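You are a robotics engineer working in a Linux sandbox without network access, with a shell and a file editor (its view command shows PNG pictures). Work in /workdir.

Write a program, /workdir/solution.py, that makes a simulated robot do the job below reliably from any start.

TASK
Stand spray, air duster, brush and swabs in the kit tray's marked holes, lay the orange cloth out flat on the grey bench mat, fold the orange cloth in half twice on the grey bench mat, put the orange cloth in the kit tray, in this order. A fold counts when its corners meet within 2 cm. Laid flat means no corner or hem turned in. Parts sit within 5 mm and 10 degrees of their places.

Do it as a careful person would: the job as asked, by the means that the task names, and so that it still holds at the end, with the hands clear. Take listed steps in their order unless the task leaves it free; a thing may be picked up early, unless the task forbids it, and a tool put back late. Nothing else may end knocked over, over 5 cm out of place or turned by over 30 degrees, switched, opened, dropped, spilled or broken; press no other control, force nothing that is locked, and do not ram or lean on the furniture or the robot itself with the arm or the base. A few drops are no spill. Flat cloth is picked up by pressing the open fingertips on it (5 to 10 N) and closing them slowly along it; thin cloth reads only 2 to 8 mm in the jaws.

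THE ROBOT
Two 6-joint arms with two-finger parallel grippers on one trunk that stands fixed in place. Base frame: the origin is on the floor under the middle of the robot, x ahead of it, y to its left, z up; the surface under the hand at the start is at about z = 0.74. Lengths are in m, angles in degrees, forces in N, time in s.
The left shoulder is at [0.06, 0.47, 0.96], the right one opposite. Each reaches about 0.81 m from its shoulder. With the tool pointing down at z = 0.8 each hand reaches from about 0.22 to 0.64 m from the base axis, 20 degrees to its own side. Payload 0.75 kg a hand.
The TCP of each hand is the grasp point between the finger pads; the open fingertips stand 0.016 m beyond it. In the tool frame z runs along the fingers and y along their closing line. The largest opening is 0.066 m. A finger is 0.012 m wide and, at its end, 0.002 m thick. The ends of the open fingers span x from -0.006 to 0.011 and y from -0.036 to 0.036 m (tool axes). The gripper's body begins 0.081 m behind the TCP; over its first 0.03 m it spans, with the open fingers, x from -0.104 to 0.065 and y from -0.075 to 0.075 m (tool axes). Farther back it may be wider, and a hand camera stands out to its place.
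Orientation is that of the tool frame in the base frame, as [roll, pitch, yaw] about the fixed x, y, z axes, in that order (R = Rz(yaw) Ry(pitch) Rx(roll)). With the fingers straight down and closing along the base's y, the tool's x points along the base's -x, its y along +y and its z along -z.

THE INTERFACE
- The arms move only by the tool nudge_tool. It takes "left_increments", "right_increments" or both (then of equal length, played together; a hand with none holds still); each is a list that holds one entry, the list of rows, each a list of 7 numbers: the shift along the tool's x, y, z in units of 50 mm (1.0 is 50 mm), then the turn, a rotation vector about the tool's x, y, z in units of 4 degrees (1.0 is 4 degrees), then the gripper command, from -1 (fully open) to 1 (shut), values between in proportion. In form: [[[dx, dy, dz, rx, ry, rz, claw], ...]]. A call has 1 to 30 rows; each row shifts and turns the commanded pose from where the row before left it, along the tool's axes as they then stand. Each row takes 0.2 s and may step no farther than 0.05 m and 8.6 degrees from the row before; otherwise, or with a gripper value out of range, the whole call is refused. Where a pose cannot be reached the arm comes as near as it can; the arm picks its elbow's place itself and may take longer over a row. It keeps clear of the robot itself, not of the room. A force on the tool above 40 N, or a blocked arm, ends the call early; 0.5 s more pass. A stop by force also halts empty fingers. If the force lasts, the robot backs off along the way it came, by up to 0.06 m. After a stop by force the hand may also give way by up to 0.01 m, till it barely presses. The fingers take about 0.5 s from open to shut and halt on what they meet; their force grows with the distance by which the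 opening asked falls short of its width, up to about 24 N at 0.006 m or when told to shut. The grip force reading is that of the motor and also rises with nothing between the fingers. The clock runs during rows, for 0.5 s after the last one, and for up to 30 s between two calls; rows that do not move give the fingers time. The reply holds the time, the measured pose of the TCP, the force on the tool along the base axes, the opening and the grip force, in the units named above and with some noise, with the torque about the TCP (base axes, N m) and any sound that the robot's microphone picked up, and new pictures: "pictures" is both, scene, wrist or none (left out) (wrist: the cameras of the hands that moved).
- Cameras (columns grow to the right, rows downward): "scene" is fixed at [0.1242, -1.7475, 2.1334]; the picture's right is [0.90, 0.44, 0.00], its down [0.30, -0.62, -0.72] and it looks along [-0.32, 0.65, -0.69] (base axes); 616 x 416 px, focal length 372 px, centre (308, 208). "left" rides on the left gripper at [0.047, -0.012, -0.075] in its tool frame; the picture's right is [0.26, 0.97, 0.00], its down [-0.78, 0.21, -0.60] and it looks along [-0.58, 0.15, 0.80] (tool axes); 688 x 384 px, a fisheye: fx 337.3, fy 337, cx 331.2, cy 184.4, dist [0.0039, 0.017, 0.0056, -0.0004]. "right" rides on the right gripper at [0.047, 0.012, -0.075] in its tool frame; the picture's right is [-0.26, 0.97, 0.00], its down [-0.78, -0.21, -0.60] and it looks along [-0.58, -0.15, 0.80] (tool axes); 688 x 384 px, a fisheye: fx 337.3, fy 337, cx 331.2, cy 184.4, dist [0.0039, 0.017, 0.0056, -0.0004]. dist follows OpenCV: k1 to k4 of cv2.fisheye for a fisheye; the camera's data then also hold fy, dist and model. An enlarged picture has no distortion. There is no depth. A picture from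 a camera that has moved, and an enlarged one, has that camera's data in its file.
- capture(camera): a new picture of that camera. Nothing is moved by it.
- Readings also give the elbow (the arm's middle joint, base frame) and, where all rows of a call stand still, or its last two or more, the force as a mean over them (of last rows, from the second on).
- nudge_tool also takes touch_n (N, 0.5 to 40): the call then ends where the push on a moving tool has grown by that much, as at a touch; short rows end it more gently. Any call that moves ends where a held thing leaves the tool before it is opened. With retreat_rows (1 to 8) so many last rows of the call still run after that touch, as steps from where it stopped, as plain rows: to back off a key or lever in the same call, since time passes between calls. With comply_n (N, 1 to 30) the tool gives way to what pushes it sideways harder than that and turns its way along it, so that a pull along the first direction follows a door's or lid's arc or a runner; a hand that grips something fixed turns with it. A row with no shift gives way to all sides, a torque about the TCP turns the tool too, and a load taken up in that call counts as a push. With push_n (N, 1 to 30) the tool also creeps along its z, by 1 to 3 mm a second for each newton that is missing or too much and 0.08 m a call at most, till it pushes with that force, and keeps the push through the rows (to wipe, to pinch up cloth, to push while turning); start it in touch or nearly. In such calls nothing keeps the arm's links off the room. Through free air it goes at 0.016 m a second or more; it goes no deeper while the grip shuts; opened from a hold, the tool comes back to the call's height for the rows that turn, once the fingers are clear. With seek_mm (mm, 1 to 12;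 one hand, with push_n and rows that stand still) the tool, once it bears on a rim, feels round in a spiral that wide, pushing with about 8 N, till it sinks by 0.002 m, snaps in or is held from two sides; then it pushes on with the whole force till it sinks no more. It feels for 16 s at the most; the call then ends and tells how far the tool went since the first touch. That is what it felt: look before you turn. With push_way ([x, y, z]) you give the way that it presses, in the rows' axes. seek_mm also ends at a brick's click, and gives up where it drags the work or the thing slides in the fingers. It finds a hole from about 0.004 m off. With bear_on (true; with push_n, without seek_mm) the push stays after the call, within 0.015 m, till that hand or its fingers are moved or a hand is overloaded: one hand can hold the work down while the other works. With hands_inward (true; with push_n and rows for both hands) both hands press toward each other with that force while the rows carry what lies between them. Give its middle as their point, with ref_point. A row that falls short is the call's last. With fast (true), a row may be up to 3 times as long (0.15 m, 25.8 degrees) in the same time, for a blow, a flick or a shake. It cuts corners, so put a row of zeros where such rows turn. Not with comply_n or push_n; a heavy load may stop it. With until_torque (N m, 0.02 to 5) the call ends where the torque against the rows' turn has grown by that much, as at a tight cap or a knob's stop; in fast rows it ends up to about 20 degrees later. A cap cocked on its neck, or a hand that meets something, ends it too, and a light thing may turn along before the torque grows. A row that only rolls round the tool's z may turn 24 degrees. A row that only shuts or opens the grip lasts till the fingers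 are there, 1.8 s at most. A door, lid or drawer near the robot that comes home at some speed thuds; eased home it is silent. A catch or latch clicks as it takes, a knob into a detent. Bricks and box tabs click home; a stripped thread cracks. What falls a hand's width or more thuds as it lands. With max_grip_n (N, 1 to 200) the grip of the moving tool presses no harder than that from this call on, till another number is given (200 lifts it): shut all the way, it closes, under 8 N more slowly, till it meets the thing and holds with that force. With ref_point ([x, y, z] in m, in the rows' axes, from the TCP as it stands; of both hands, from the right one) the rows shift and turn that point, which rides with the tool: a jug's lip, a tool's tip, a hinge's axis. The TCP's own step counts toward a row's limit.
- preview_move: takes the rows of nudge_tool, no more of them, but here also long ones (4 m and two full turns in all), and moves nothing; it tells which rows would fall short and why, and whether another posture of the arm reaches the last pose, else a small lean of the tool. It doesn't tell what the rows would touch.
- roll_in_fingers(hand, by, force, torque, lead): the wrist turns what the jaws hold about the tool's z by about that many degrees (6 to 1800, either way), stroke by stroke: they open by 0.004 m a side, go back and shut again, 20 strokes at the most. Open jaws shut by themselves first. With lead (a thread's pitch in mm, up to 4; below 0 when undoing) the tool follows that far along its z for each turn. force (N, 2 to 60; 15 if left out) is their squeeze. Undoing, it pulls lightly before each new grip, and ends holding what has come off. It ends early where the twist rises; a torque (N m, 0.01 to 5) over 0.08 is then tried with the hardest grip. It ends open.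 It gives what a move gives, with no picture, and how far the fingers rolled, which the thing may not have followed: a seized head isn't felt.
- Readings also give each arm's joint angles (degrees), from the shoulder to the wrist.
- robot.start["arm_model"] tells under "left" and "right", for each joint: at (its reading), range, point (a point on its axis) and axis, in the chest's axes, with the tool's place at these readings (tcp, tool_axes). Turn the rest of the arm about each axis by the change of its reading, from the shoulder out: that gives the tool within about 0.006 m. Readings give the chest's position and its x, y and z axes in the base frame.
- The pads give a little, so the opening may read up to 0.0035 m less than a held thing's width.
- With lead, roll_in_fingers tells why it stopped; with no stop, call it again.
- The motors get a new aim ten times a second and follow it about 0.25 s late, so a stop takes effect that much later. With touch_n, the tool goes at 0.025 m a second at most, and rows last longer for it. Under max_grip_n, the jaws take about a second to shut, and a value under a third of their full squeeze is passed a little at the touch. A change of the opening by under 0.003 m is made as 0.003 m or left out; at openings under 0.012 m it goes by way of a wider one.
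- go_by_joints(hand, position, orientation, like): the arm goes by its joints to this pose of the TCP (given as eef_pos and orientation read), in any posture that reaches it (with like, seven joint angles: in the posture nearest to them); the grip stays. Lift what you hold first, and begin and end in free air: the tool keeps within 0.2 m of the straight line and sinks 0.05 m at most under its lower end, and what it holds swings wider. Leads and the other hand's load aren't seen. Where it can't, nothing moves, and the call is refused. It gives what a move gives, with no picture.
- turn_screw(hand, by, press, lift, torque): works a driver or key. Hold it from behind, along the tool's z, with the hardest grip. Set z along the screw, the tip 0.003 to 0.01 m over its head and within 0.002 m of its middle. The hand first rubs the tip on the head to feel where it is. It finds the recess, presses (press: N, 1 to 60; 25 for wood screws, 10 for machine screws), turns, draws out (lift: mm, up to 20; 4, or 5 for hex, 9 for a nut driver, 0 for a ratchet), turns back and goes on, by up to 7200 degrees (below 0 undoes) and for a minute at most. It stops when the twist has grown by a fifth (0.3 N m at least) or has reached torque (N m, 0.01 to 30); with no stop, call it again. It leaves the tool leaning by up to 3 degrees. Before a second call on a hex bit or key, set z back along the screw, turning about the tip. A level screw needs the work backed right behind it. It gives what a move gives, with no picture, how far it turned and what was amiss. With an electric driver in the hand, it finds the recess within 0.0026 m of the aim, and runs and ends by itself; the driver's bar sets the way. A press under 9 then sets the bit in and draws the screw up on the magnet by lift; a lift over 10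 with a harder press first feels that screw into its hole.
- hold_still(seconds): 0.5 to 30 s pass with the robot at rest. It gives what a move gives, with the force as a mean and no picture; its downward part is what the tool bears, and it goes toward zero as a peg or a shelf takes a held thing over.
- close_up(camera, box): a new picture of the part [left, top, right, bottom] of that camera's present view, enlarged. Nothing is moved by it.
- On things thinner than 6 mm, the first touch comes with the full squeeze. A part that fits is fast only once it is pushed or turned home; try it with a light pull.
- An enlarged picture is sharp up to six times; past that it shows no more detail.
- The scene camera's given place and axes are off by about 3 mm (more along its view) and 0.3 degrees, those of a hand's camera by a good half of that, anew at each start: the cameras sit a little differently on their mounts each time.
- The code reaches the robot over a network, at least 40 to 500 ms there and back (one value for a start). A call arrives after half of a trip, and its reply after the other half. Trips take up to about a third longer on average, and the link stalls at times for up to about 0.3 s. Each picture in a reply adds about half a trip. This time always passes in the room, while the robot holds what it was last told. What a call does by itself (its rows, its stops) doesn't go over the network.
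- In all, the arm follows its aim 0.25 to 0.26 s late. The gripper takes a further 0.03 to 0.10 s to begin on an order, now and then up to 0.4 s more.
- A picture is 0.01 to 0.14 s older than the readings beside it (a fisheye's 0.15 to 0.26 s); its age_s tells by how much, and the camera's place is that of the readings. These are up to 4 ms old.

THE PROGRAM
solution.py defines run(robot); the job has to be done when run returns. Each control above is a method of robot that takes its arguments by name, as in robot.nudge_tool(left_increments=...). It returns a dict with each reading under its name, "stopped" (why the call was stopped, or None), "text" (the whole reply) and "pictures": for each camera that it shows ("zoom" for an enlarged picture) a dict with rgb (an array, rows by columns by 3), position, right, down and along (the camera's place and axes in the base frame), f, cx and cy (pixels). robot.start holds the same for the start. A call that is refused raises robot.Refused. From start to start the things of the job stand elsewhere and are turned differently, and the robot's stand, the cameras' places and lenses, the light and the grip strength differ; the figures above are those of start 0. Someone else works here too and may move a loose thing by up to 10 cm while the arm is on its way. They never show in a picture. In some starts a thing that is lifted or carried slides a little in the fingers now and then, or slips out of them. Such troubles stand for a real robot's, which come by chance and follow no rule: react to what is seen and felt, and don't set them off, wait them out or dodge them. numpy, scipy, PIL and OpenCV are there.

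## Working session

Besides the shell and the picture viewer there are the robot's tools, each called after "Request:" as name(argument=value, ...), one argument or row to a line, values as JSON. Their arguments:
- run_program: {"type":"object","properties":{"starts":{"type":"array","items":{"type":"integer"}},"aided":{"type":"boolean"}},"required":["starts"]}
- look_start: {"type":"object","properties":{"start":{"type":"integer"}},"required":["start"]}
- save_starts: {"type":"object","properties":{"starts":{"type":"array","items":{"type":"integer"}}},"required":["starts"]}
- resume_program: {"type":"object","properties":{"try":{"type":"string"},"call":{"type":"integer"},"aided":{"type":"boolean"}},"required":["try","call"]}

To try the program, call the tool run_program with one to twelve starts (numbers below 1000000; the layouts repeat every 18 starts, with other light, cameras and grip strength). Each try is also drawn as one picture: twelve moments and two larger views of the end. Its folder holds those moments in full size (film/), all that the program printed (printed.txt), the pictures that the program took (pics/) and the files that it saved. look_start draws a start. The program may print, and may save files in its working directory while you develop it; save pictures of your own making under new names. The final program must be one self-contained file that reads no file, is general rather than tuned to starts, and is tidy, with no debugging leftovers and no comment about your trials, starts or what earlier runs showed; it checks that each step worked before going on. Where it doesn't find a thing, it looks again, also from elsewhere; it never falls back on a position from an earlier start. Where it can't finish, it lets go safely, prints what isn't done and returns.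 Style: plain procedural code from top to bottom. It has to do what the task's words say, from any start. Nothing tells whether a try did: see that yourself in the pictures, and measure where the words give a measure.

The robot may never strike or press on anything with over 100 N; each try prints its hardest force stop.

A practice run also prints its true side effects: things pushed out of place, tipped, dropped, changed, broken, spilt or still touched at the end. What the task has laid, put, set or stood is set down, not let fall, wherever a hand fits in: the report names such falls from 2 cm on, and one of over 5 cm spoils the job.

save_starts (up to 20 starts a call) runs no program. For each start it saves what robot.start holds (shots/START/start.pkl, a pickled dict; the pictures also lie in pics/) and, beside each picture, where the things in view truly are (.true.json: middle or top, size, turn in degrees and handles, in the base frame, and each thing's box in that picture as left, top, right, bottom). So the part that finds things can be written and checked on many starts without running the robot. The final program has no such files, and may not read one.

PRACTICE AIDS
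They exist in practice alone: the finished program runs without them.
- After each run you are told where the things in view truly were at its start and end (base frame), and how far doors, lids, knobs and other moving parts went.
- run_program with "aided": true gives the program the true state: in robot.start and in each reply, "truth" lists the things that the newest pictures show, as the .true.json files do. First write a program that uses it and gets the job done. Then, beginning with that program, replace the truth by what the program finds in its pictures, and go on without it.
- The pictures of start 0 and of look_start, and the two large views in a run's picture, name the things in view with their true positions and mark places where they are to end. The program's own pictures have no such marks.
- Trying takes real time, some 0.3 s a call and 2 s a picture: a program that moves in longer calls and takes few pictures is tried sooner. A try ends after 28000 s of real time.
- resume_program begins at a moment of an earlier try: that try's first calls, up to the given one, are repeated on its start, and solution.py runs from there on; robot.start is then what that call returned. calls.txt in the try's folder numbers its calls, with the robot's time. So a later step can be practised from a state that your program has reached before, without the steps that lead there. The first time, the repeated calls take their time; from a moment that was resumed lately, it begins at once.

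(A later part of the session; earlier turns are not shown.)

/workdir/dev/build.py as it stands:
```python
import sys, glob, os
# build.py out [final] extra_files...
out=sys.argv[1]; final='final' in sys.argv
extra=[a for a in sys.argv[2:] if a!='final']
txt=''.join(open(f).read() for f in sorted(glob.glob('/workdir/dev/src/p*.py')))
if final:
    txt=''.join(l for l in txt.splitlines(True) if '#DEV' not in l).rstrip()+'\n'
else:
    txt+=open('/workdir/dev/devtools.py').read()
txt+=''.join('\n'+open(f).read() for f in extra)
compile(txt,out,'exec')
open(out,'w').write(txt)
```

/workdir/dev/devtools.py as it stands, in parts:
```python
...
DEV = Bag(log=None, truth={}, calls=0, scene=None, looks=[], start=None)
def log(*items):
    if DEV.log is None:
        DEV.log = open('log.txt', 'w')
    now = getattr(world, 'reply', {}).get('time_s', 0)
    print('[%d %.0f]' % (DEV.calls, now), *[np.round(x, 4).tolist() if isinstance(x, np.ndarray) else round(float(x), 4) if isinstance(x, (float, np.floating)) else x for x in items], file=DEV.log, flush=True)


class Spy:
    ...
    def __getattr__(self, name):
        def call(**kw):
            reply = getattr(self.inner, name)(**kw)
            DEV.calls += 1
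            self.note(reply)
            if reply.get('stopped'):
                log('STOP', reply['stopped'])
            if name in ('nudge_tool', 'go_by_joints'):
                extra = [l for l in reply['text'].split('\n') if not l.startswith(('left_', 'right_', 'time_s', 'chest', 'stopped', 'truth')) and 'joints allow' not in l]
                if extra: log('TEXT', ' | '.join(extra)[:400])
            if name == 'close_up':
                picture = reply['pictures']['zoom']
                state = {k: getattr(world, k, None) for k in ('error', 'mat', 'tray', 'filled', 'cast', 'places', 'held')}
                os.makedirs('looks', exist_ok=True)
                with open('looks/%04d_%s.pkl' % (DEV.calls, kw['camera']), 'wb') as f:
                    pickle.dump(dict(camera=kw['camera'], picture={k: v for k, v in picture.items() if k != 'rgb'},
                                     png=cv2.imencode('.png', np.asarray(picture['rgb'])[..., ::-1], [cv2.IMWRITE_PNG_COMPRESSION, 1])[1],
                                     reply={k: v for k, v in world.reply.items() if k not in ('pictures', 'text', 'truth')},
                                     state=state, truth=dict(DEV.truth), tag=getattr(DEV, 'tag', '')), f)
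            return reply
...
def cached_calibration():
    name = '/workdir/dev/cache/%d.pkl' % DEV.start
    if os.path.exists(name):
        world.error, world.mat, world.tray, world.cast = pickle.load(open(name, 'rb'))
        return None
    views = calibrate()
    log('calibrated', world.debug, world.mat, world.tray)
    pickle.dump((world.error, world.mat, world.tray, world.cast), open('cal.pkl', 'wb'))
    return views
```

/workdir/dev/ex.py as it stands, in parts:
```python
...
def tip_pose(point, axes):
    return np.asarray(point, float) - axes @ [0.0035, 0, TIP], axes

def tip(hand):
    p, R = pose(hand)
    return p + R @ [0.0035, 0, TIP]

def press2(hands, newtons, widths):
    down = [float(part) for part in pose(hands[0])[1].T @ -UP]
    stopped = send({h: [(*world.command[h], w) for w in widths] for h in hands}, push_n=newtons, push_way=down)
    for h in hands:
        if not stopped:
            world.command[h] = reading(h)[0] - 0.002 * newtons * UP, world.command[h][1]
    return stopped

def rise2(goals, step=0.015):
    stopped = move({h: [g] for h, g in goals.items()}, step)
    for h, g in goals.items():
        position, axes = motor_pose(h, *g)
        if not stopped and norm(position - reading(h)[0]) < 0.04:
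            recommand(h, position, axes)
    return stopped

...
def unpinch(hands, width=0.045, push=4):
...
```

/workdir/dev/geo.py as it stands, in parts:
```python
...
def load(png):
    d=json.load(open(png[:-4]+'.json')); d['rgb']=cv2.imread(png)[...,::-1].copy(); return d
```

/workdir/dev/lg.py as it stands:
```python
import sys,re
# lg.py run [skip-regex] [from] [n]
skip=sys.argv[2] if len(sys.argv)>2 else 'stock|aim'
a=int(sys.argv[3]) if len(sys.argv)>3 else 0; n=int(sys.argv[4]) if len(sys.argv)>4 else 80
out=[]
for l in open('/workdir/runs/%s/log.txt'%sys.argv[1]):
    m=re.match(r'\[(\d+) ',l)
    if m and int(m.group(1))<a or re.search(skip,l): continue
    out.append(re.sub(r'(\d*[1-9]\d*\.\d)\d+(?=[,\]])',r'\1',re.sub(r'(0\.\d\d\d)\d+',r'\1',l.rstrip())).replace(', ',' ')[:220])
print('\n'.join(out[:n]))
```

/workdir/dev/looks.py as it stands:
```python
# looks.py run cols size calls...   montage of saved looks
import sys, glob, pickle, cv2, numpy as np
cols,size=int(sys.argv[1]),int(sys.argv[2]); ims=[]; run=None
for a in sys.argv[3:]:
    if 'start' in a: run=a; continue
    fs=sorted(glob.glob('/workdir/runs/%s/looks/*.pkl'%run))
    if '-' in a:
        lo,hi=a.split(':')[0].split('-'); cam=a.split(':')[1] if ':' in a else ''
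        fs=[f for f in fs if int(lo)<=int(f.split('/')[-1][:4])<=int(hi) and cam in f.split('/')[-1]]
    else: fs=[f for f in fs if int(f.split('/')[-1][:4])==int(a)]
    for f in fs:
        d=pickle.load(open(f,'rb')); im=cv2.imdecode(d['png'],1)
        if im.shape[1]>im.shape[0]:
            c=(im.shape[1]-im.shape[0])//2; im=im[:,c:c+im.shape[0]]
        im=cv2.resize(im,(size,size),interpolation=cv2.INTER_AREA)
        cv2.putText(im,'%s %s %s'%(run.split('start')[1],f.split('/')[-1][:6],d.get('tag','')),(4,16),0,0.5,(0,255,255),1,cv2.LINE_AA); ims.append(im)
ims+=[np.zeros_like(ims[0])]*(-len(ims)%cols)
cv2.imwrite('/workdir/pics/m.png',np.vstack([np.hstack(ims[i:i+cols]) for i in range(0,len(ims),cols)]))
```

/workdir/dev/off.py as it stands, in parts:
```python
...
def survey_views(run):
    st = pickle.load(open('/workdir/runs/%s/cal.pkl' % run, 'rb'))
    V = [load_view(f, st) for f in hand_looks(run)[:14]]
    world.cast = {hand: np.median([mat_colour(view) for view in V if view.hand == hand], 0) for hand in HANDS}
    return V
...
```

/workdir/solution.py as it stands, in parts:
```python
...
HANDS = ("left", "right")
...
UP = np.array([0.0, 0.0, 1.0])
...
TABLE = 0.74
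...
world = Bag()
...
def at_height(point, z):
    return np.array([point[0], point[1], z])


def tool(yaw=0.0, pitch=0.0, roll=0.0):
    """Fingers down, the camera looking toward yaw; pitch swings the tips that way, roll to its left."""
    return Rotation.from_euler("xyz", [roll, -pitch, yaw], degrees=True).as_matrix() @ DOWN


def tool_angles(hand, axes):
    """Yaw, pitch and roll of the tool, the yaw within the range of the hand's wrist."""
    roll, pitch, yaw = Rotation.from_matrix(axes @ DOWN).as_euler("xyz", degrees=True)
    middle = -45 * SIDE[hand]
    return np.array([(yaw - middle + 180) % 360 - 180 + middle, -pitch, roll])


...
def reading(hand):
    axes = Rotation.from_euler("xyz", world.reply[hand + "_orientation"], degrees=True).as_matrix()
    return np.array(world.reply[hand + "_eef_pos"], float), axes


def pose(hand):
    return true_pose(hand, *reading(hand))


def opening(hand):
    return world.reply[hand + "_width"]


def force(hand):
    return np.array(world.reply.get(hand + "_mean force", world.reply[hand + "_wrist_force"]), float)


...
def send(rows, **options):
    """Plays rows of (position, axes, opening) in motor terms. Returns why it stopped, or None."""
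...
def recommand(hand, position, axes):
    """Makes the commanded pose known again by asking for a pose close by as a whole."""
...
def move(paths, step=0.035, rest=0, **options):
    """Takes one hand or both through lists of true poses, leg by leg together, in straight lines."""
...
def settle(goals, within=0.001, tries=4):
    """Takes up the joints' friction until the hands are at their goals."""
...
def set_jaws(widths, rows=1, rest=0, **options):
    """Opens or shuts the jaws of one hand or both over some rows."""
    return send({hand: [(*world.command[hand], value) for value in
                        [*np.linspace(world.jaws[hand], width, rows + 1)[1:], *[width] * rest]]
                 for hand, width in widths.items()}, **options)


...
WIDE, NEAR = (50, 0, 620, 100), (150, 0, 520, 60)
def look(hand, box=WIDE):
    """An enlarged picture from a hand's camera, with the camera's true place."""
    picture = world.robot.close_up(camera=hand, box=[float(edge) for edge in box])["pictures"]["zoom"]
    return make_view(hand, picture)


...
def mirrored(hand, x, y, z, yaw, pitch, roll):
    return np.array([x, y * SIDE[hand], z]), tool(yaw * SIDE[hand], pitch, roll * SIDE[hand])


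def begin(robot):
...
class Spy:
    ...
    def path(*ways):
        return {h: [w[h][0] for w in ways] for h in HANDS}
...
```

```bash
cd /workdir; rm dev/cache/{28,46,64}.pkl; python3 dev/lg.py 015_start10 'xxx' 0 80 | cut -c1-200; python3 dev/looks.py 4 440 015_start10 0-200:scene
```

```text
[4 5] before left [0.351 -1.0 10.4]
[4 5] before right [0.490 0.688 10.5]
[5 7] pressed left [0.602 -1.0 5.7] [-0.66 0.89 7.0]
[5 7] pressed right [0.747 0.882 1.1] [-1.5 -1.9 5.7]
[6 7] STOP stopped in row 2 (right hand): the held thing left the tool; the commanded pose is now the measured one
[7 18] closed left [5.3 -5.6 3.0] [-0.78 0.69 8.0] 0.001
[7 18] closed right [5.8 4.6 1.3] [-1.6 -1.7 8.0] 0.004
[10 22] lifted left 0.0
[10 22] lifted right 0.004
[11 25]  left p [275.0 140.6 1055.5] cmd-read [-2.5 2.0 10.6] F [2.0 -3.0 0.91] w 0.0 g 25.3
[11 25]  right p [274.4 -100.7 1052.5] cmd-read [-2.0 -1.9 13.6] F [2.1 3.9 0.62] w 0.004 g 33.3
[12 25] hang cloth [[0.368 0.05 0.782] [0.257 -0.15 0.77] [0.288 -0.121 1.0] [0.3 -0.129 0.771]] 0.17 1.046
[19 36] round1 cloth [[0.369 0.065 0.78] [0.275 -0.156 0.759] [0.581 -0.114 0.756] [0.283 -0.149 0.744]] 0.39 0.784
[20 36] TEXT left hand out of reach approached as far as the arm can: row 7 (row 7: the arm would meet the other arm; short by 0.009 m and 2.0 degrees)
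[22 40] TEXT left hand out of reach approached as far as the arm can: row 1 (row 1: the arm would meet the other arm; short by 0.015 m and 2.0 degrees)
[23 41] TEXT left hand out of reach approached as far as the arm can: row 1 (row 1: the arm would meet the other arm; short by 0.02 m and 3.0 degrees)
[24 42] before left [61.6 134.3 144.7]
[24 42] before right [44.2 16.1 136.4]
[25 44] pressed left [61.7 134.5 125.6] [0.67 -0.75 1.0]
[25 44] pressed right [43.7 16.5 117.4] [0.53 0.19 1.2]
[26 47] closed left [62.6 134.1 90.0] [0.23 -0.69 1.1] 0.0
[26 47] closed right [45.3 18.7 81.6] [0.25 0.38 1.2] 0.0
[27 47] STOP stopped in row 2 (left hand): the arm was blocked (arm near the other arm); the commanded pose is now the measured one
[27 47] TEXT stops so far: 1
[27 48] lifted left 0.0
[27 48] lifted right 0.0
[28 48] TEXT stops so far: 1
[29 52] hang2 cloth [[0.369 0.065 0.78] [0.275 -0.156 0.759] [0.581 -0.114 0.756] [0.283 -0.149 0.744]] 0.39 0.784
[30 52] TEXT stops so far: 1
[31 57] laid cloth [[0.369 0.065 0.78] [0.275 -0.156 0.759] [0.581 -0.114 0.756] [0.283 -0.149 0.744]] 0.39 0.784
[32 57] TEXT stops so far: 1
[32 58] down left p [288.0 134.6 766.4] cmd-read [0.0 0.0 -8.0] F [0.66 -0.77 1.2] w 0.0 g 25.2
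[32 58] down right p [287.7 -96.2 763.7] cmd-read [0.0 0.0 -8.0] F [0.11 0.52 1.4] w 0.0 g 25.7
[33 58] TEXT stops so far: 1
[34 61] TEXT stops so far: 1
[35 63] TEXT stops so far: 1
[36 64] TEXT stops so far: 1
[37 65] TEXT stops so far: 1
[40 67] round2 cloth [[0.368 0.066 0.78] [0.277 -0.158 0.76] [0.58 -0.113 0.757] [0.283 -0.149 0.743]] 0.39 0.784
[41 67] TEXT left hand out of reach approached as far as the arm can: row 13 (row 13: the arm is stretched; short by 0.015 m and 7.0 degrees) | stops so far: 1
[42 71] TEXT stops so far: 1
[43 72] TEXT stops so far: 1
[44 73] TEXT left hand out of reach approached as far as the arm can: row 1 (row 1: the arm is stretched; short by 0.009 m and 2.0 degrees) | stops so far: 1
[45 74] TEXT stops so far: 1
[46 74] TEXT stops so far: 1
[47 75] TEXT left hand out of reach approached as far as the arm can: row 1 (row 1: joint 2 at its end (1 is at the shoulder); short by 0.01 m and 1.0 degrees) | stops so far: 1
[48 76] TEXT stops so far: 1
[49 77] TEXT stops so far: 1
[49 78] before left [-8.9 52.4 97.1]
[49 78] before right [18.3 1.0 88.5]
[50 78] TEXT stops so far: 1
[50 80] pressed left [-12.5 56.3 60.3] [3.8 -4.1 -0.89]
[50 80] pressed right [17.3 0.838 70.1] [0.21 0.51 1.1]
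[51 80] TEXT stops so far: 1
[51 84] closed left [-7.0 53.7 28.2] [-0.61 0.49 0.34] 0.0
[51 84] closed right [14.3 4.5 20.2] [0.24 0.38 1.2] 0.0
[52 84] closed cloth [[0.368 0.066 0.78] [0.277 -0.158 0.76] [0.58 -0.113 0.757] [0.283 -0.149 0.743]] 0.39 0.784
[53 84] TEXT left hand out of reach approached as far as the arm can: row 4 (row 4: joint 2 at its end (1 is at the shoulder); short by 0.004 m and 2.0 degrees) | stops so far: 1
[54 85] TEXT stops so far: 1
[55 86] TEXT stops so far: 1
[55 87] lifted left 0.0
[55 87] lifted right 0.0
[56 87] TEXT stops so far: 1
[57 91] hang3 cloth [[0.368 0.066 0.78] [0.277 -0.158 0.76] [0.58 -0.113 0.757] [0.283 -0.149 0.743]] 0.39 0.784
[58 91] TEXT stops so far: 1
[59 94] laid cloth [[0.367 0.066 0.78] [0.275 -0.158 0.759] [0.578 -0.113 0.757] [0.283 -0.149 0.743]] 0.4 0.784
[60 94] TEXT stops so far: 1
[61 102] TEXT stops so far: 1
[62 103] TEXT stops so far: 1
[65 106] fold1 cloth [[0.367 0.066 0.78] [0.273 -0.159 0.759] [0.577 -0.112 0.756] [0.283 -0.149 0.743]] 0.4 0.784
[66 106] TEXT left hand out of reach approached as far as the arm can: row 7 (row 7: the arm would meet the other arm; short by 0.024 m and 3.0 degrees) | stops so far: 1
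[67 109] TEXT stops so far: 1
[68 110] TEXT left hand out of reach approached as far as the arm can: row 6 (row 6: joint 2 at its end (1 is at the shoulder); short by 0.007 m and 0.0 degrees) | stops so far: 1
[69 112] TEXT stops so far: 1
[70 113] TEXT left hand out of reach approached as far as the arm can: row 1 (row 1: joint 2 at its end (1 is at the shoulder); short by 0.017 m and 2.0 degrees) | stops so far: 1
[71 113] TEXT stops so far: 1
[71 114] before left [0.436 22.2 8.2]
[72 114] TEXT stops so far: 1
[72 116] pressed left [0.470 22.1 7.9] [2.8 -6.0 7.4]
[73 116] TEXT stops so far: 1
```

View /workdir/pics/m.png

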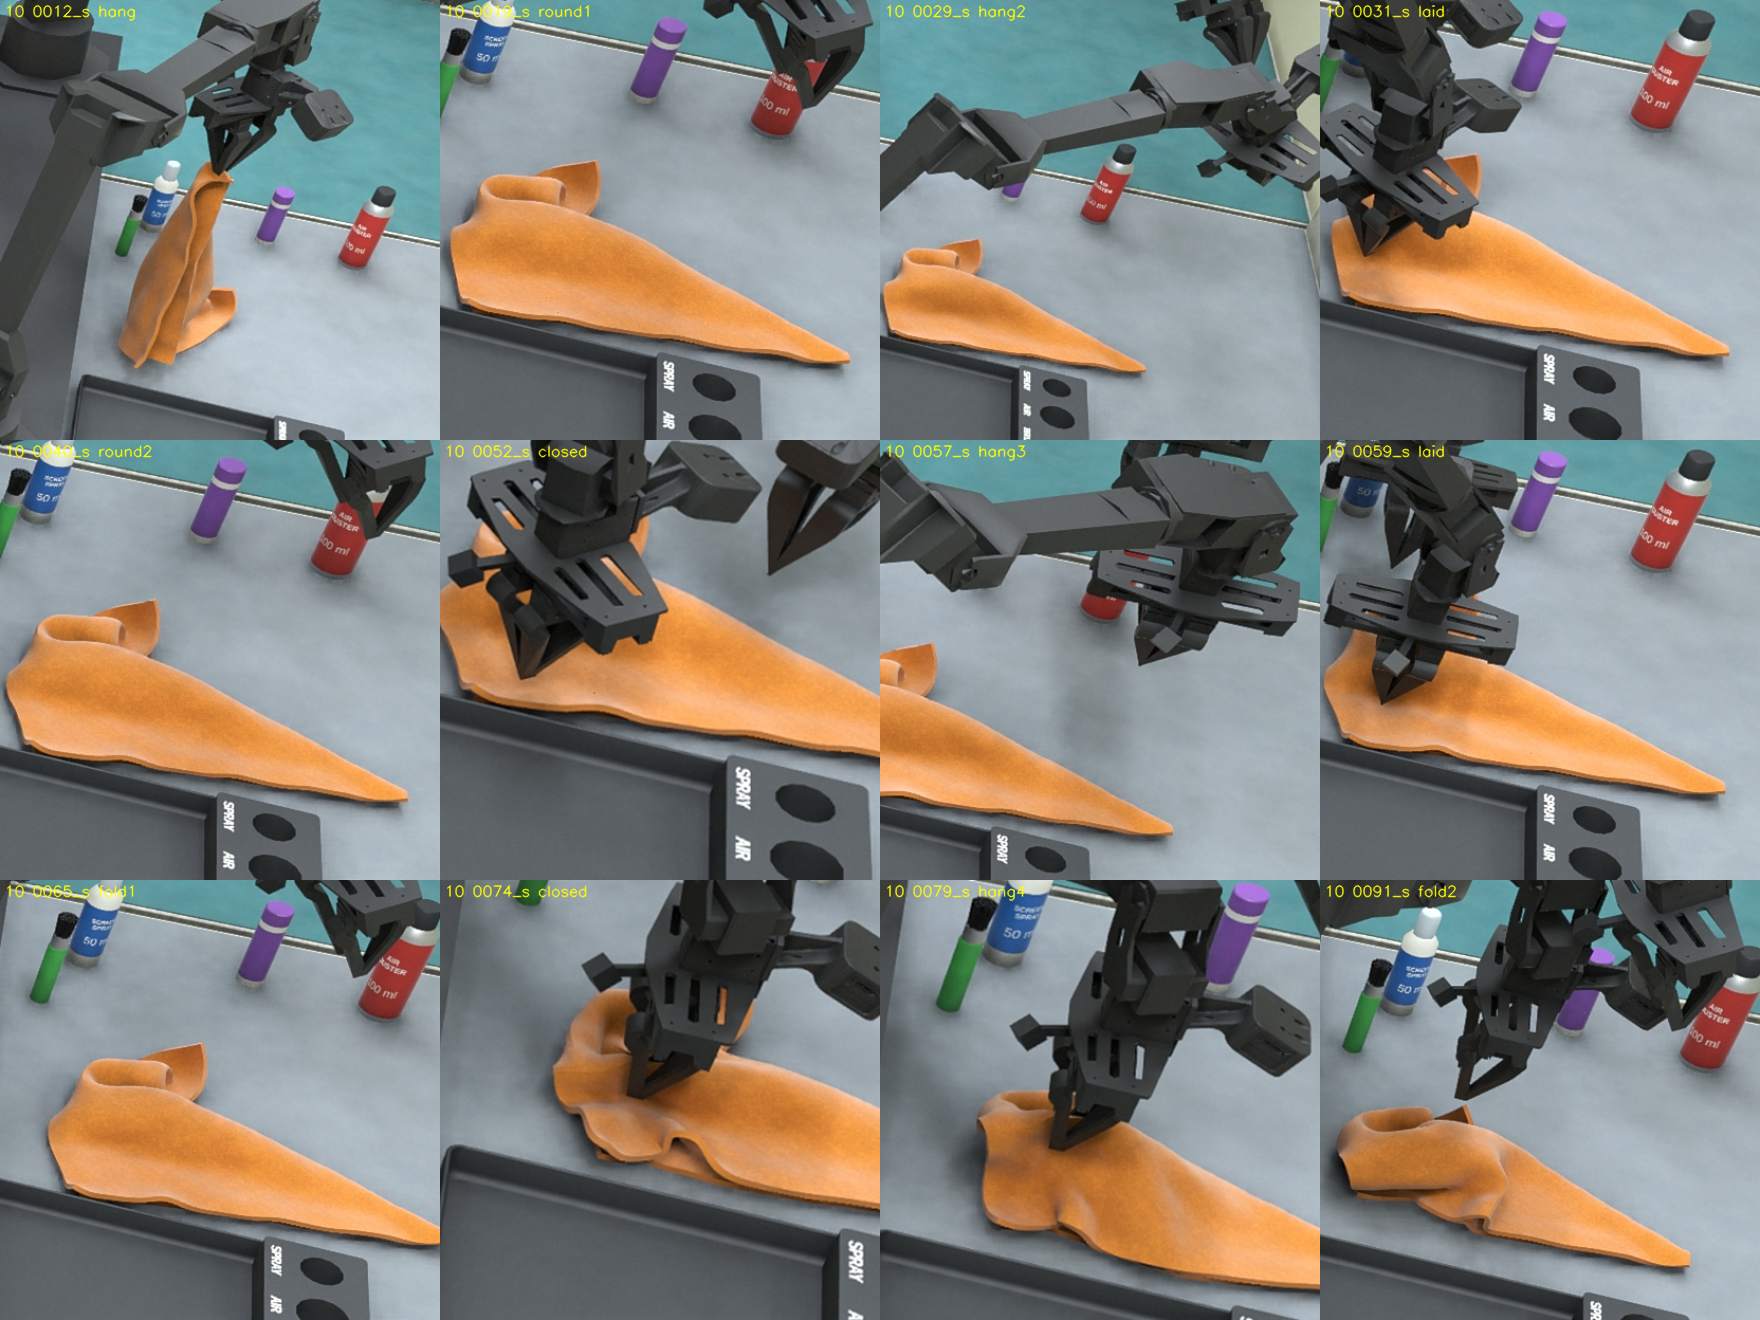

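```bash
cd /workdir && for s in 10 28 64; do grep -n "released" runs/008_start$s/log.txt; ls runs/008_start$s/looks | tail -9 | tr '\n' ' '; echo; done; python3 dev/looks.py 3 560 008_start10 27 008_start28 47 008_start64 47 008_start46 11 12 17; cat runs/008_start10/calls.txt | sed -n 20,32p | cut -c1-150
```

```text
17:[27 53] released cloth [[0.337, 0.14, 0.743], [0.3, -0.104, 0.757], [0.531, -0.102, 0.743], [0.463, 0.188, 0.743]] 0.65 0.774
0024_scene.pkl 0027_scene.pkl 0028_left.pkl 0029_right.pkl 0043_scene.pkl 0045_scene.pkl 0048_scene.pkl 0049_left.pkl 0050_right.pkl 
18:[47 56] released cloth [[0.232, 0.16, 0.743], [0.247, -0.127, 0.756], [0.511, -0.085, 0.743], [0.504, 0.195, 0.743]] 0.86 0.767
0044_scene.pkl 0047_scene.pkl 0048_left.pkl 0049_right.pkl 0063_scene.pkl 0065_scene.pkl 0068_scene.pkl 0069_left.pkl 0070_right.pkl 
18:[48 89] released cloth [[0.246, 0.181, 0.749], [0.223, -0.112, 0.753], [0.528, -0.104, 0.743], [0.472, 0.181, 0.743]] 0.85 0.778
0045_scene.pkl 0048_scene.pkl 0049_left.pkl 0050_right.pkl 0065_scene.pkl 0067_scene.pkl 0070_scene.pkl 0071_left.pkl 0072_right.pkl 
20 33.9 s nudge_tool
21 36.1 s nudge_tool
22 36.2 s close_up
23 38.1 s nudge_tool
24 38.2 s close_up
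25 49.3 s nudge_tool
26 52.6 s nudge_tool
27 52.7 s close_up
28 52.8 s close_up
29 53.1 s close_up
30 56.3 s nudge_tool
31 58.5 s nudge_tool
32 62.8 s nudge_tool
```

View /workdir/pics/m.png

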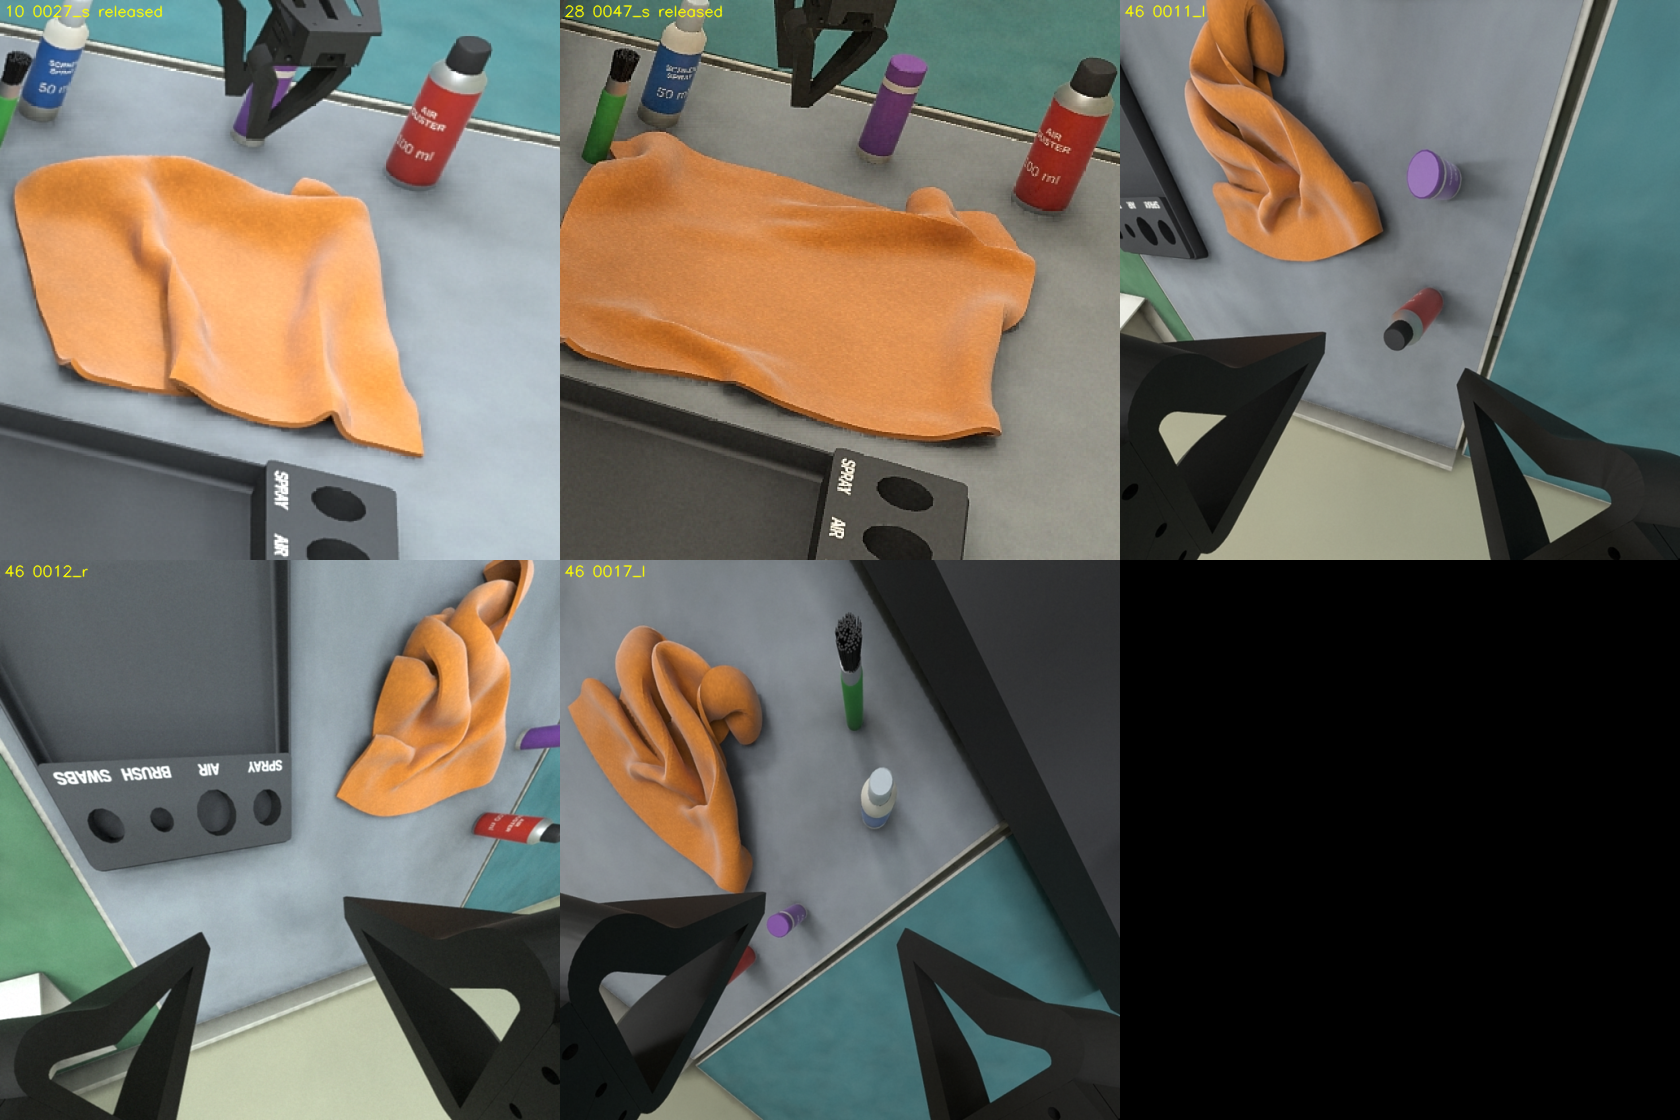

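```bash
cd /workdir && python3 - <<'E'
import pickle, numpy as np
for s in (28,46,64):
    e=pickle.load(open('runs/008_start%d/cal.pkl'%s,'rb'))
    import sys; sys.path.insert(0,'dev')
    from off import *
    survey_views('008_start%d'%s)
    pickle.dump((*e,world.cast),open('dev/cache/%d.pkl'%s,'wb'))
f='dev/devtools.py'; s=open(f).read()
s=s.replace("'stopped', 'truth'))","'stopped', 'truth', 'stops so far'))")
s+='''

def resumed(robot):
    begin(Spy(robot))
    cached_calibration()
    for hand in HANDS:
        world.jaws[hand] = opening(hand) if opening(hand) > 0.012 else 0.0
        recommand(hand, *reading(hand))
'''
open(f,'w').write(s)
E
cat > dev/e9.py <<'E'
def trial(hand, point, yaw, width, push, mode, rows=10, pitch=0):
    tag = '%s w%d f%d r%d' % (mode, width * 1000, push, rows)
    R = tool(yaw, pitch); point = at_height(point, TABLE)
    world.jaws[hand] = width
    g = tip_pose(point + 0.008 * UP, R)
    move({hand: [(g[0] + 0.04 * UP, R), g]}, 0.025)
    settle({hand: g}, 0.002, 2)
    def note(what):
        log(tag, what, ((tip(hand) - point) * 1000).round(1), (tool_angles(hand, pose(hand)[1]) - [yaw, pitch, 0]).round(1), force(hand), opening(hand), 'cmd', ((world.command[hand][0] - reading(hand)[0]) * 1000).round(1))
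    note('before')
    if mode == 'push':
        press2([hand], push, [width] * 6); note('pressed')
        for k in range(3):
            if not press2([hand], push, [*np.linspace(opening(hand), 0, rows + 1)[1:], 0]): break
        note('closed')
    else:
        p, A = world.command[hand]
        send({hand: [(p - UP * (0.005 + push * 0.001) * s, A, width) for s in (0.33, 0.66, 1, 1)]}); note('pressed')
        world.jaws[hand] = width
        for k in range(3):
            if not set_jaws({hand: 0.0}, rows=rows, rest=1): break
        note('closed')
    DEV.tag = tag; look(hand, NEAR)
    rise2({hand: (tip_pose(point + 0.035 * UP, R)[0], R)}); note('lifted')
    DEV.tag = tag; look(hand, NEAR)
    move({hand: [tip_pose(point + 0.006 * UP, R)]}, 0.015)
    if opening(hand) > 0.0015:
        unpinch([hand], width + 0.005, 5)
    else:
        move({hand: [tip_pose(point + 0.06 * UP, R)]})
    DEV.tag = tag; look(hand, NEAR)

def run(robot):
    resumed(robot)
    t0 = time.time()
    move({'left': [mirrored('left', 0.3, 0.33, 1.05, 0, 0, 0)]})
    if DEV.start == 28:
        trial('right', (0.33, 0.0), 45, 0.036, 7, 'push')
        trial('right', (0.40, -0.02), 45, 0.025, 7, 'push')
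        trial('right', (0.30, -0.04), 90, 0.036, 10, 'plain')
        trial('right', (0.33, 0.04), 90, 0.036, 20, 'plain', rows=5)
    else:
        trial('right', (0.33, 0.0), 45, 0.05, 5, 'push')
        trial('right', (0.40, -0.02), 45, 0.03, 10, 'push')
        trial('right', (0.30, -0.04), 90, 0.036, 5, 'plain')
        trial('right', (0.33, 0.04), 0, 0.036, 14, 'plain', pitch=20)
    log('wall', t0, time.time())
E
python3 dev/build.py solution.py dev/ex.py dev/e9.py; sed -n 44,49p runs/008_start28/calls.txt; sed -n 44,49p runs/008_start64/calls.txt
```

```text
44 51.6 s close_up
45 53.0 s nudge_tool
46 56.0 s nudge_tool
47 56.0 s close_up
48 56.1 s close_up
49 56.2 s close_up
44 78.5 s nudge_tool
45 79.0 s close_up
46 85.8 s nudge_tool
47 89.2 s nudge_tool
48 89.7 s close_up
49 90.4 s close_up
```

Request:
resume_program(
  try="008_start28",
  call=46,
  aided=true,
)

```text
start 28: the program ran to its end; ended at 129 s after 53 calls; force stops 0; side effects: none; picture: runs/016_start28/film.png
truly, at the start (base frame, m): screen spray bottle middle [0.268, 0.224, 0.795], turned 24.0 degrees; air duster can middle [0.538, 0.24, 0.802], turned -37.0 degrees; keyboard brush middle [0.233, 0.14, 0.788], turned -90.0 degrees; swab tube middle [0.422, 0.248, 0.783], turned -153.0 degrees; orange cloth middle [0.395, 0.029, 0.759], its own corners [[0.296, 0.049, 0.743], [0.389, 0.005, 0.743], [0.47, -0.102, 0.743], [0.463, 0.167, 0.743]], 35% lying open; grey bench mat top [0.484, -0.048, 0.74], turned -90.0 degrees; kit tray top [0.315, -0.29, 0.744], turned -90.0 degrees; kit tray middle [0.355, -0.29, 0.757], turned -90.0 degrees
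truly, at the end (base frame, m): screen spray bottle middle [0.268, 0.224, 0.795], turned 24.0 degrees; air duster can middle [0.538, 0.24, 0.802], turned -37.0 degrees; keyboard brush middle [0.233, 0.14, 0.788], turned -90.0 degrees; swab tube middle [0.422, 0.248, 0.783], turned -153.0 degrees; orange cloth middle [0.384, 0.034, 0.747], its own corners [[0.24, 0.165, 0.745], [0.248, -0.116, 0.756], [0.518, -0.084, 0.743], [0.507, 0.195, 0.743]], 79% lying open; grey bench mat top [0.484, -0.048, 0.74], turned -90.0 degrees; kit tray top [0.315, -0.29, 0.744], turned -90.0 degrees; kit tray middle [0.355, -0.29, 0.757], turned -90.0 degrees
```

Request:
resume_program(
  try="008_start64",
  call=47,
  aided=true,
)

```text
start 64: the program ran to its end; ended at 195 s after 56 calls; force stops 0; side effects: none; picture: runs/017_start64/film.png
truly, at the start (base frame, m): screen spray bottle middle [0.268, 0.224, 0.795], turned 24.0 degrees; air duster can middle [0.538, 0.24, 0.802], turned -37.0 degrees; keyboard brush middle [0.233, 0.14, 0.788], turned -90.0 degrees; swab tube middle [0.422, 0.248, 0.783], turned -153.0 degrees; orange cloth middle [0.395, 0.029, 0.759], its own corners [[0.296, 0.049, 0.743], [0.389, 0.005, 0.743], [0.47, -0.102, 0.743], [0.463, 0.167, 0.743]], 35% lying open; grey bench mat top [0.484, -0.048, 0.74], turned -90.0 degrees; kit tray top [0.315, -0.29, 0.744], turned -90.0 degrees; kit tray middle [0.355, -0.29, 0.757], turned -90.0 degrees
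truly, at the end (base frame, m): screen spray bottle middle [0.268, 0.224, 0.795], turned 24.0 degrees; air duster can middle [0.538, 0.24, 0.802], turned -37.0 degrees; keyboard brush middle [0.233, 0.14, 0.788], turned -90.0 degrees; swab tube middle [0.422, 0.248, 0.783], turned -153.0 degrees; orange cloth middle [0.377, 0.037, 0.747], its own corners [[0.252, 0.182, 0.748], [0.239, -0.109, 0.753], [0.527, -0.106, 0.743], [0.477, 0.183, 0.743]], 81% lying open; grey bench mat top [0.484, -0.048, 0.74], turned -90.0 degrees; kit tray top [0.315, -0.29, 0.744], turned -90.0 degrees; kit tray middle [0.355, -0.29, 0.757], turned -90.0 degrees
```

```bash
cd /workdir; cat runs/016_start28/log.txt runs/017_start64/log.txt | grep -v " down " | cut -c1-170; python3 dev/looks.py 6 300 016_start28 0-200 017_start64 0-200
```

```text
[6 64] push w36 f7 r10 before [0.1, 0.5, 5.7] [-0.0, 0.1, 0.1] [-1.6, -2.5, 0.6] 0.0357 cmd [3.8, 6.0, 11.7]
[7 66] push w36 f7 r10 pressed [1.1, 2.5, 1.7] [-0.0, 0.4, 0.2] [-3.28, -5.98, 5.34] 0.0357 cmd [0.0, 0.0, -14.0]
[8 69] push w36 f7 r10 closed [2.9, 5.8, 1.9] [-0.1, 0.8, 0.4] [-2.55, -4.02, 7.43] 0.0 cmd [0.0, 0.0, -14.0]
[11 72] push w36 f7 r10 lifted [-2.2, -4.4, 22.5] [-0.1, -1.4, -0.4] [1.8, 3.4, -0.2] 0.0 cmd [1.9, 4.1, 12.7]
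[18 77] push w25 f7 r10 before [-0.3, 0.0, 4.0] [0.2, -0.0, 0.0] [-0.7, -0.5, 0.3] 0.025 cmd [3.2, 6.7, 13.8]
[19 79] push w25 f7 r10 pressed [1.2, 1.8, 1.6] [0.2, 0.3, 0.1] [-4.07, -5.9, 5.59] 0.025 cmd [0.0, 0.0, -14.0]
[20 86] push w25 f7 r10 closed [2.7, 4.1, 1.8] [0.2, 1.0, 0.3] [-1.7, -2.55, 8.29] 0.0 cmd [0.0, 0.0, -14.0]
[23 88] push w25 f7 r10 lifted [-5.1, -5.6, 16.6] [0.1, -2.0, -0.2] [3.7, 4.5, -1.0] 0.0 cmd [4.6, 5.2, 18.7]
[30 95] plain w36 f10 r10 before [-0.4, -0.7, 5.5] [0.0, -0.3, 0.1] [-1.1, -1.1, 0.7] 0.036 cmd [3.7, 6.0, 8.9]
[31 96] plain w36 f10 r10 pressed [0.7, 0.9, 1.5] [0.0, 0.1, -0.1] [-5.8, -9.7, 17.0] 0.036 cmd [2.7, 4.5, -2.2]
[32 104] plain w36 f10 r10 closed [5.4, 4.3, 1.8] [-0.2, 0.8, -0.5] [-1.62, -3.45, 13.37] 0.0 cmd [-1.9, 1.2, -2.6]
[34 104] STOP stopped in row 3 (right hand): the held thing left the tool; the commanded pose is now the measured one
[34 106] plain w36 f10 r10 lifted [-2.2, -6.6, 17.4] [-0.2, -1.7, 0.8] [-1.4, -2.5, -0.2] 0.0 cmd [0.0, 0.0, 0.0]
[40 110] plain w36 f20 r5 before [0.8, -0.5, 8.5] [0.0, 0.2, -0.0] [-3.1, -4.8, 1.7] 0.036 cmd [-1.2, 1.4, -3.0]
[41 112] plain w36 f20 r5 pressed [2.4, 2.5, 0.9] [-0.1, 0.5, -0.3] [-10.2, -20.4, 24.4] 0.0362 cmd [-2.7, -1.6, -20.5]
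[42 118] plain w36 f20 r5 closed [3.5, 7.8, 1.3] [0.1, 1.3, -0.7] [-4.8, -9.05, 18.67] 0.0078 cmd [-3.6, -6.7, -21.0]
[45 121] plain w36 f20 r5 lifted [-2.5, -4.9, 18.6] [0.2, -1.4, 0.7] [2.6, 5.1, -0.9] 0.0073 cmd [2.3, 4.5, 16.7]
[52 129] wall 1798170013.5679 1798170157.1023
[6 101] push w50 f5 r10 before [-0.7, 1.0, 5.7] [0.4, -0.0, -0.0] [-1.9, -4.5, 0.6] 0.0497 cmd [0.4, 8.0, 12.9]
[7 103] push w50 f5 r10 pressed [-0.5, 2.3, 1.7] [0.3, 0.1, -0.0] [-3.09, -6.3, 5.22] 0.0497 cmd [0.0, 0.0, -10.0]
[8 112] push w50 f5 r10 closed [1.2, 4.6, 2.0] [0.2, 0.6, 0.2] [-1.53, -3.26, 6.36] 0.0046 cmd [0.0, 0.0, -10.0]
[10 112] STOP stopped in row 3 (right hand): the held thing left the tool; the commanded pose is now the measured one
[10 114] push w50 f5 r10 lifted [-3.7, -5.4, 25.1] [0.2, -2.6, -0.8] [-0.4, -0.3, -2.7] 0.0 cmd [0.0, 0.0, 0.0]
[17 123] push w30 f10 r10 before [0.5, 1.4, 7.8] [0.3, 0.3, 0.2] [-0.7, -1.8, 0.5] 0.0299 cmd [-1.2, -1.2, -5.5]
[18 125] push w30 f10 r10 pressed [0.5, 1.6, 1.4] [0.4, 0.3, 0.2] [-4.53, -6.76, 9.13] 0.0299 cmd [0.0, 0.0, -20.0]
[19 134] push w30 f10 r10 closed [4.5, 2.4, 1.7] [0.2, 0.6, 0.1] [-3.16, -5.12, 10.76] 0.0033 cmd [0.0, 0.0, -20.0]
[21 134] STOP stopped in row 4 (right hand): the held thing left the tool; the commanded pose is now the measured one
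[21 137] push w30 f10 r10 lifted [-5.4, -3.6, 30.3] [0.1, -0.8, -0.2] [1.1, 0.4, -0.1] 0.0 cmd [0.0, 0.0, 0.0]
[27 145] plain w36 f5 r10 before [1.7, 0.5, 7.9] [0.2, 0.4, -0.4] [-0.1, 0.6, 0.7] 0.0361 cmd [-6.3, -2.1, -9.0]
[28 147] plain w36 f5 r10 pressed [1.2, 0.7, 1.8] [0.1, 0.4, -0.4] [-0.3, -4.3, 10.6] 0.0361 cmd [-5.8, -2.3, -12.9]
[29 150] plain w36 f5 r10 closed [0.2, 2.3, 1.7] [0.2, 0.4, -0.5] [-1.55, -3.61, 10.43] 0.0046 cmd [-4.8, -4.0, -12.9]
[32 154] plain w36 f5 r10 lifted [-2.3, -4.0, 26.7] [0.1, -0.8, 0.6] [0.5, -0.7, -0.3] 0.0044 cmd [2.1, 3.8, 8.4]
[42 172] plain w36 f14 r10 before [0.9, 1.4, 6.5] [-0.2, 0.2, 0.2] [-2.0, -4.4, 1.2] 0.0356 cmd [2.1, 6.7, 9.9]
[43 174] plain w36 f14 r10 pressed [1.5, 3.1, 3.2] [-0.2, 0.7, 0.4] [-7.4, -13.2, 19.6] 0.0374 cmd [1.7, 5.0, -5.8]
[44 174] STOP stopped in row 1 (right hand): the held thing left the tool; the commanded pose is now the measured one
[45 180] plain w36 f14 r10 closed [4.5, 7.2, 5.2] [-0.2, 1.4, 1.2] [-1.2, -2.43, 3.63] 0.0037 cmd [-1.4, -0.3, -1.5]
[48 184] plain w36 f14 r10 lifted [-1.9, -3.3, 22.7] [0.5, -0.4, -1.2] [1.4, 1.1, 0.2] 0.0037 cmd [1.8, 2.9, 12.4]
[55 194] wall 1798170343.9829 1798170523.4606
```

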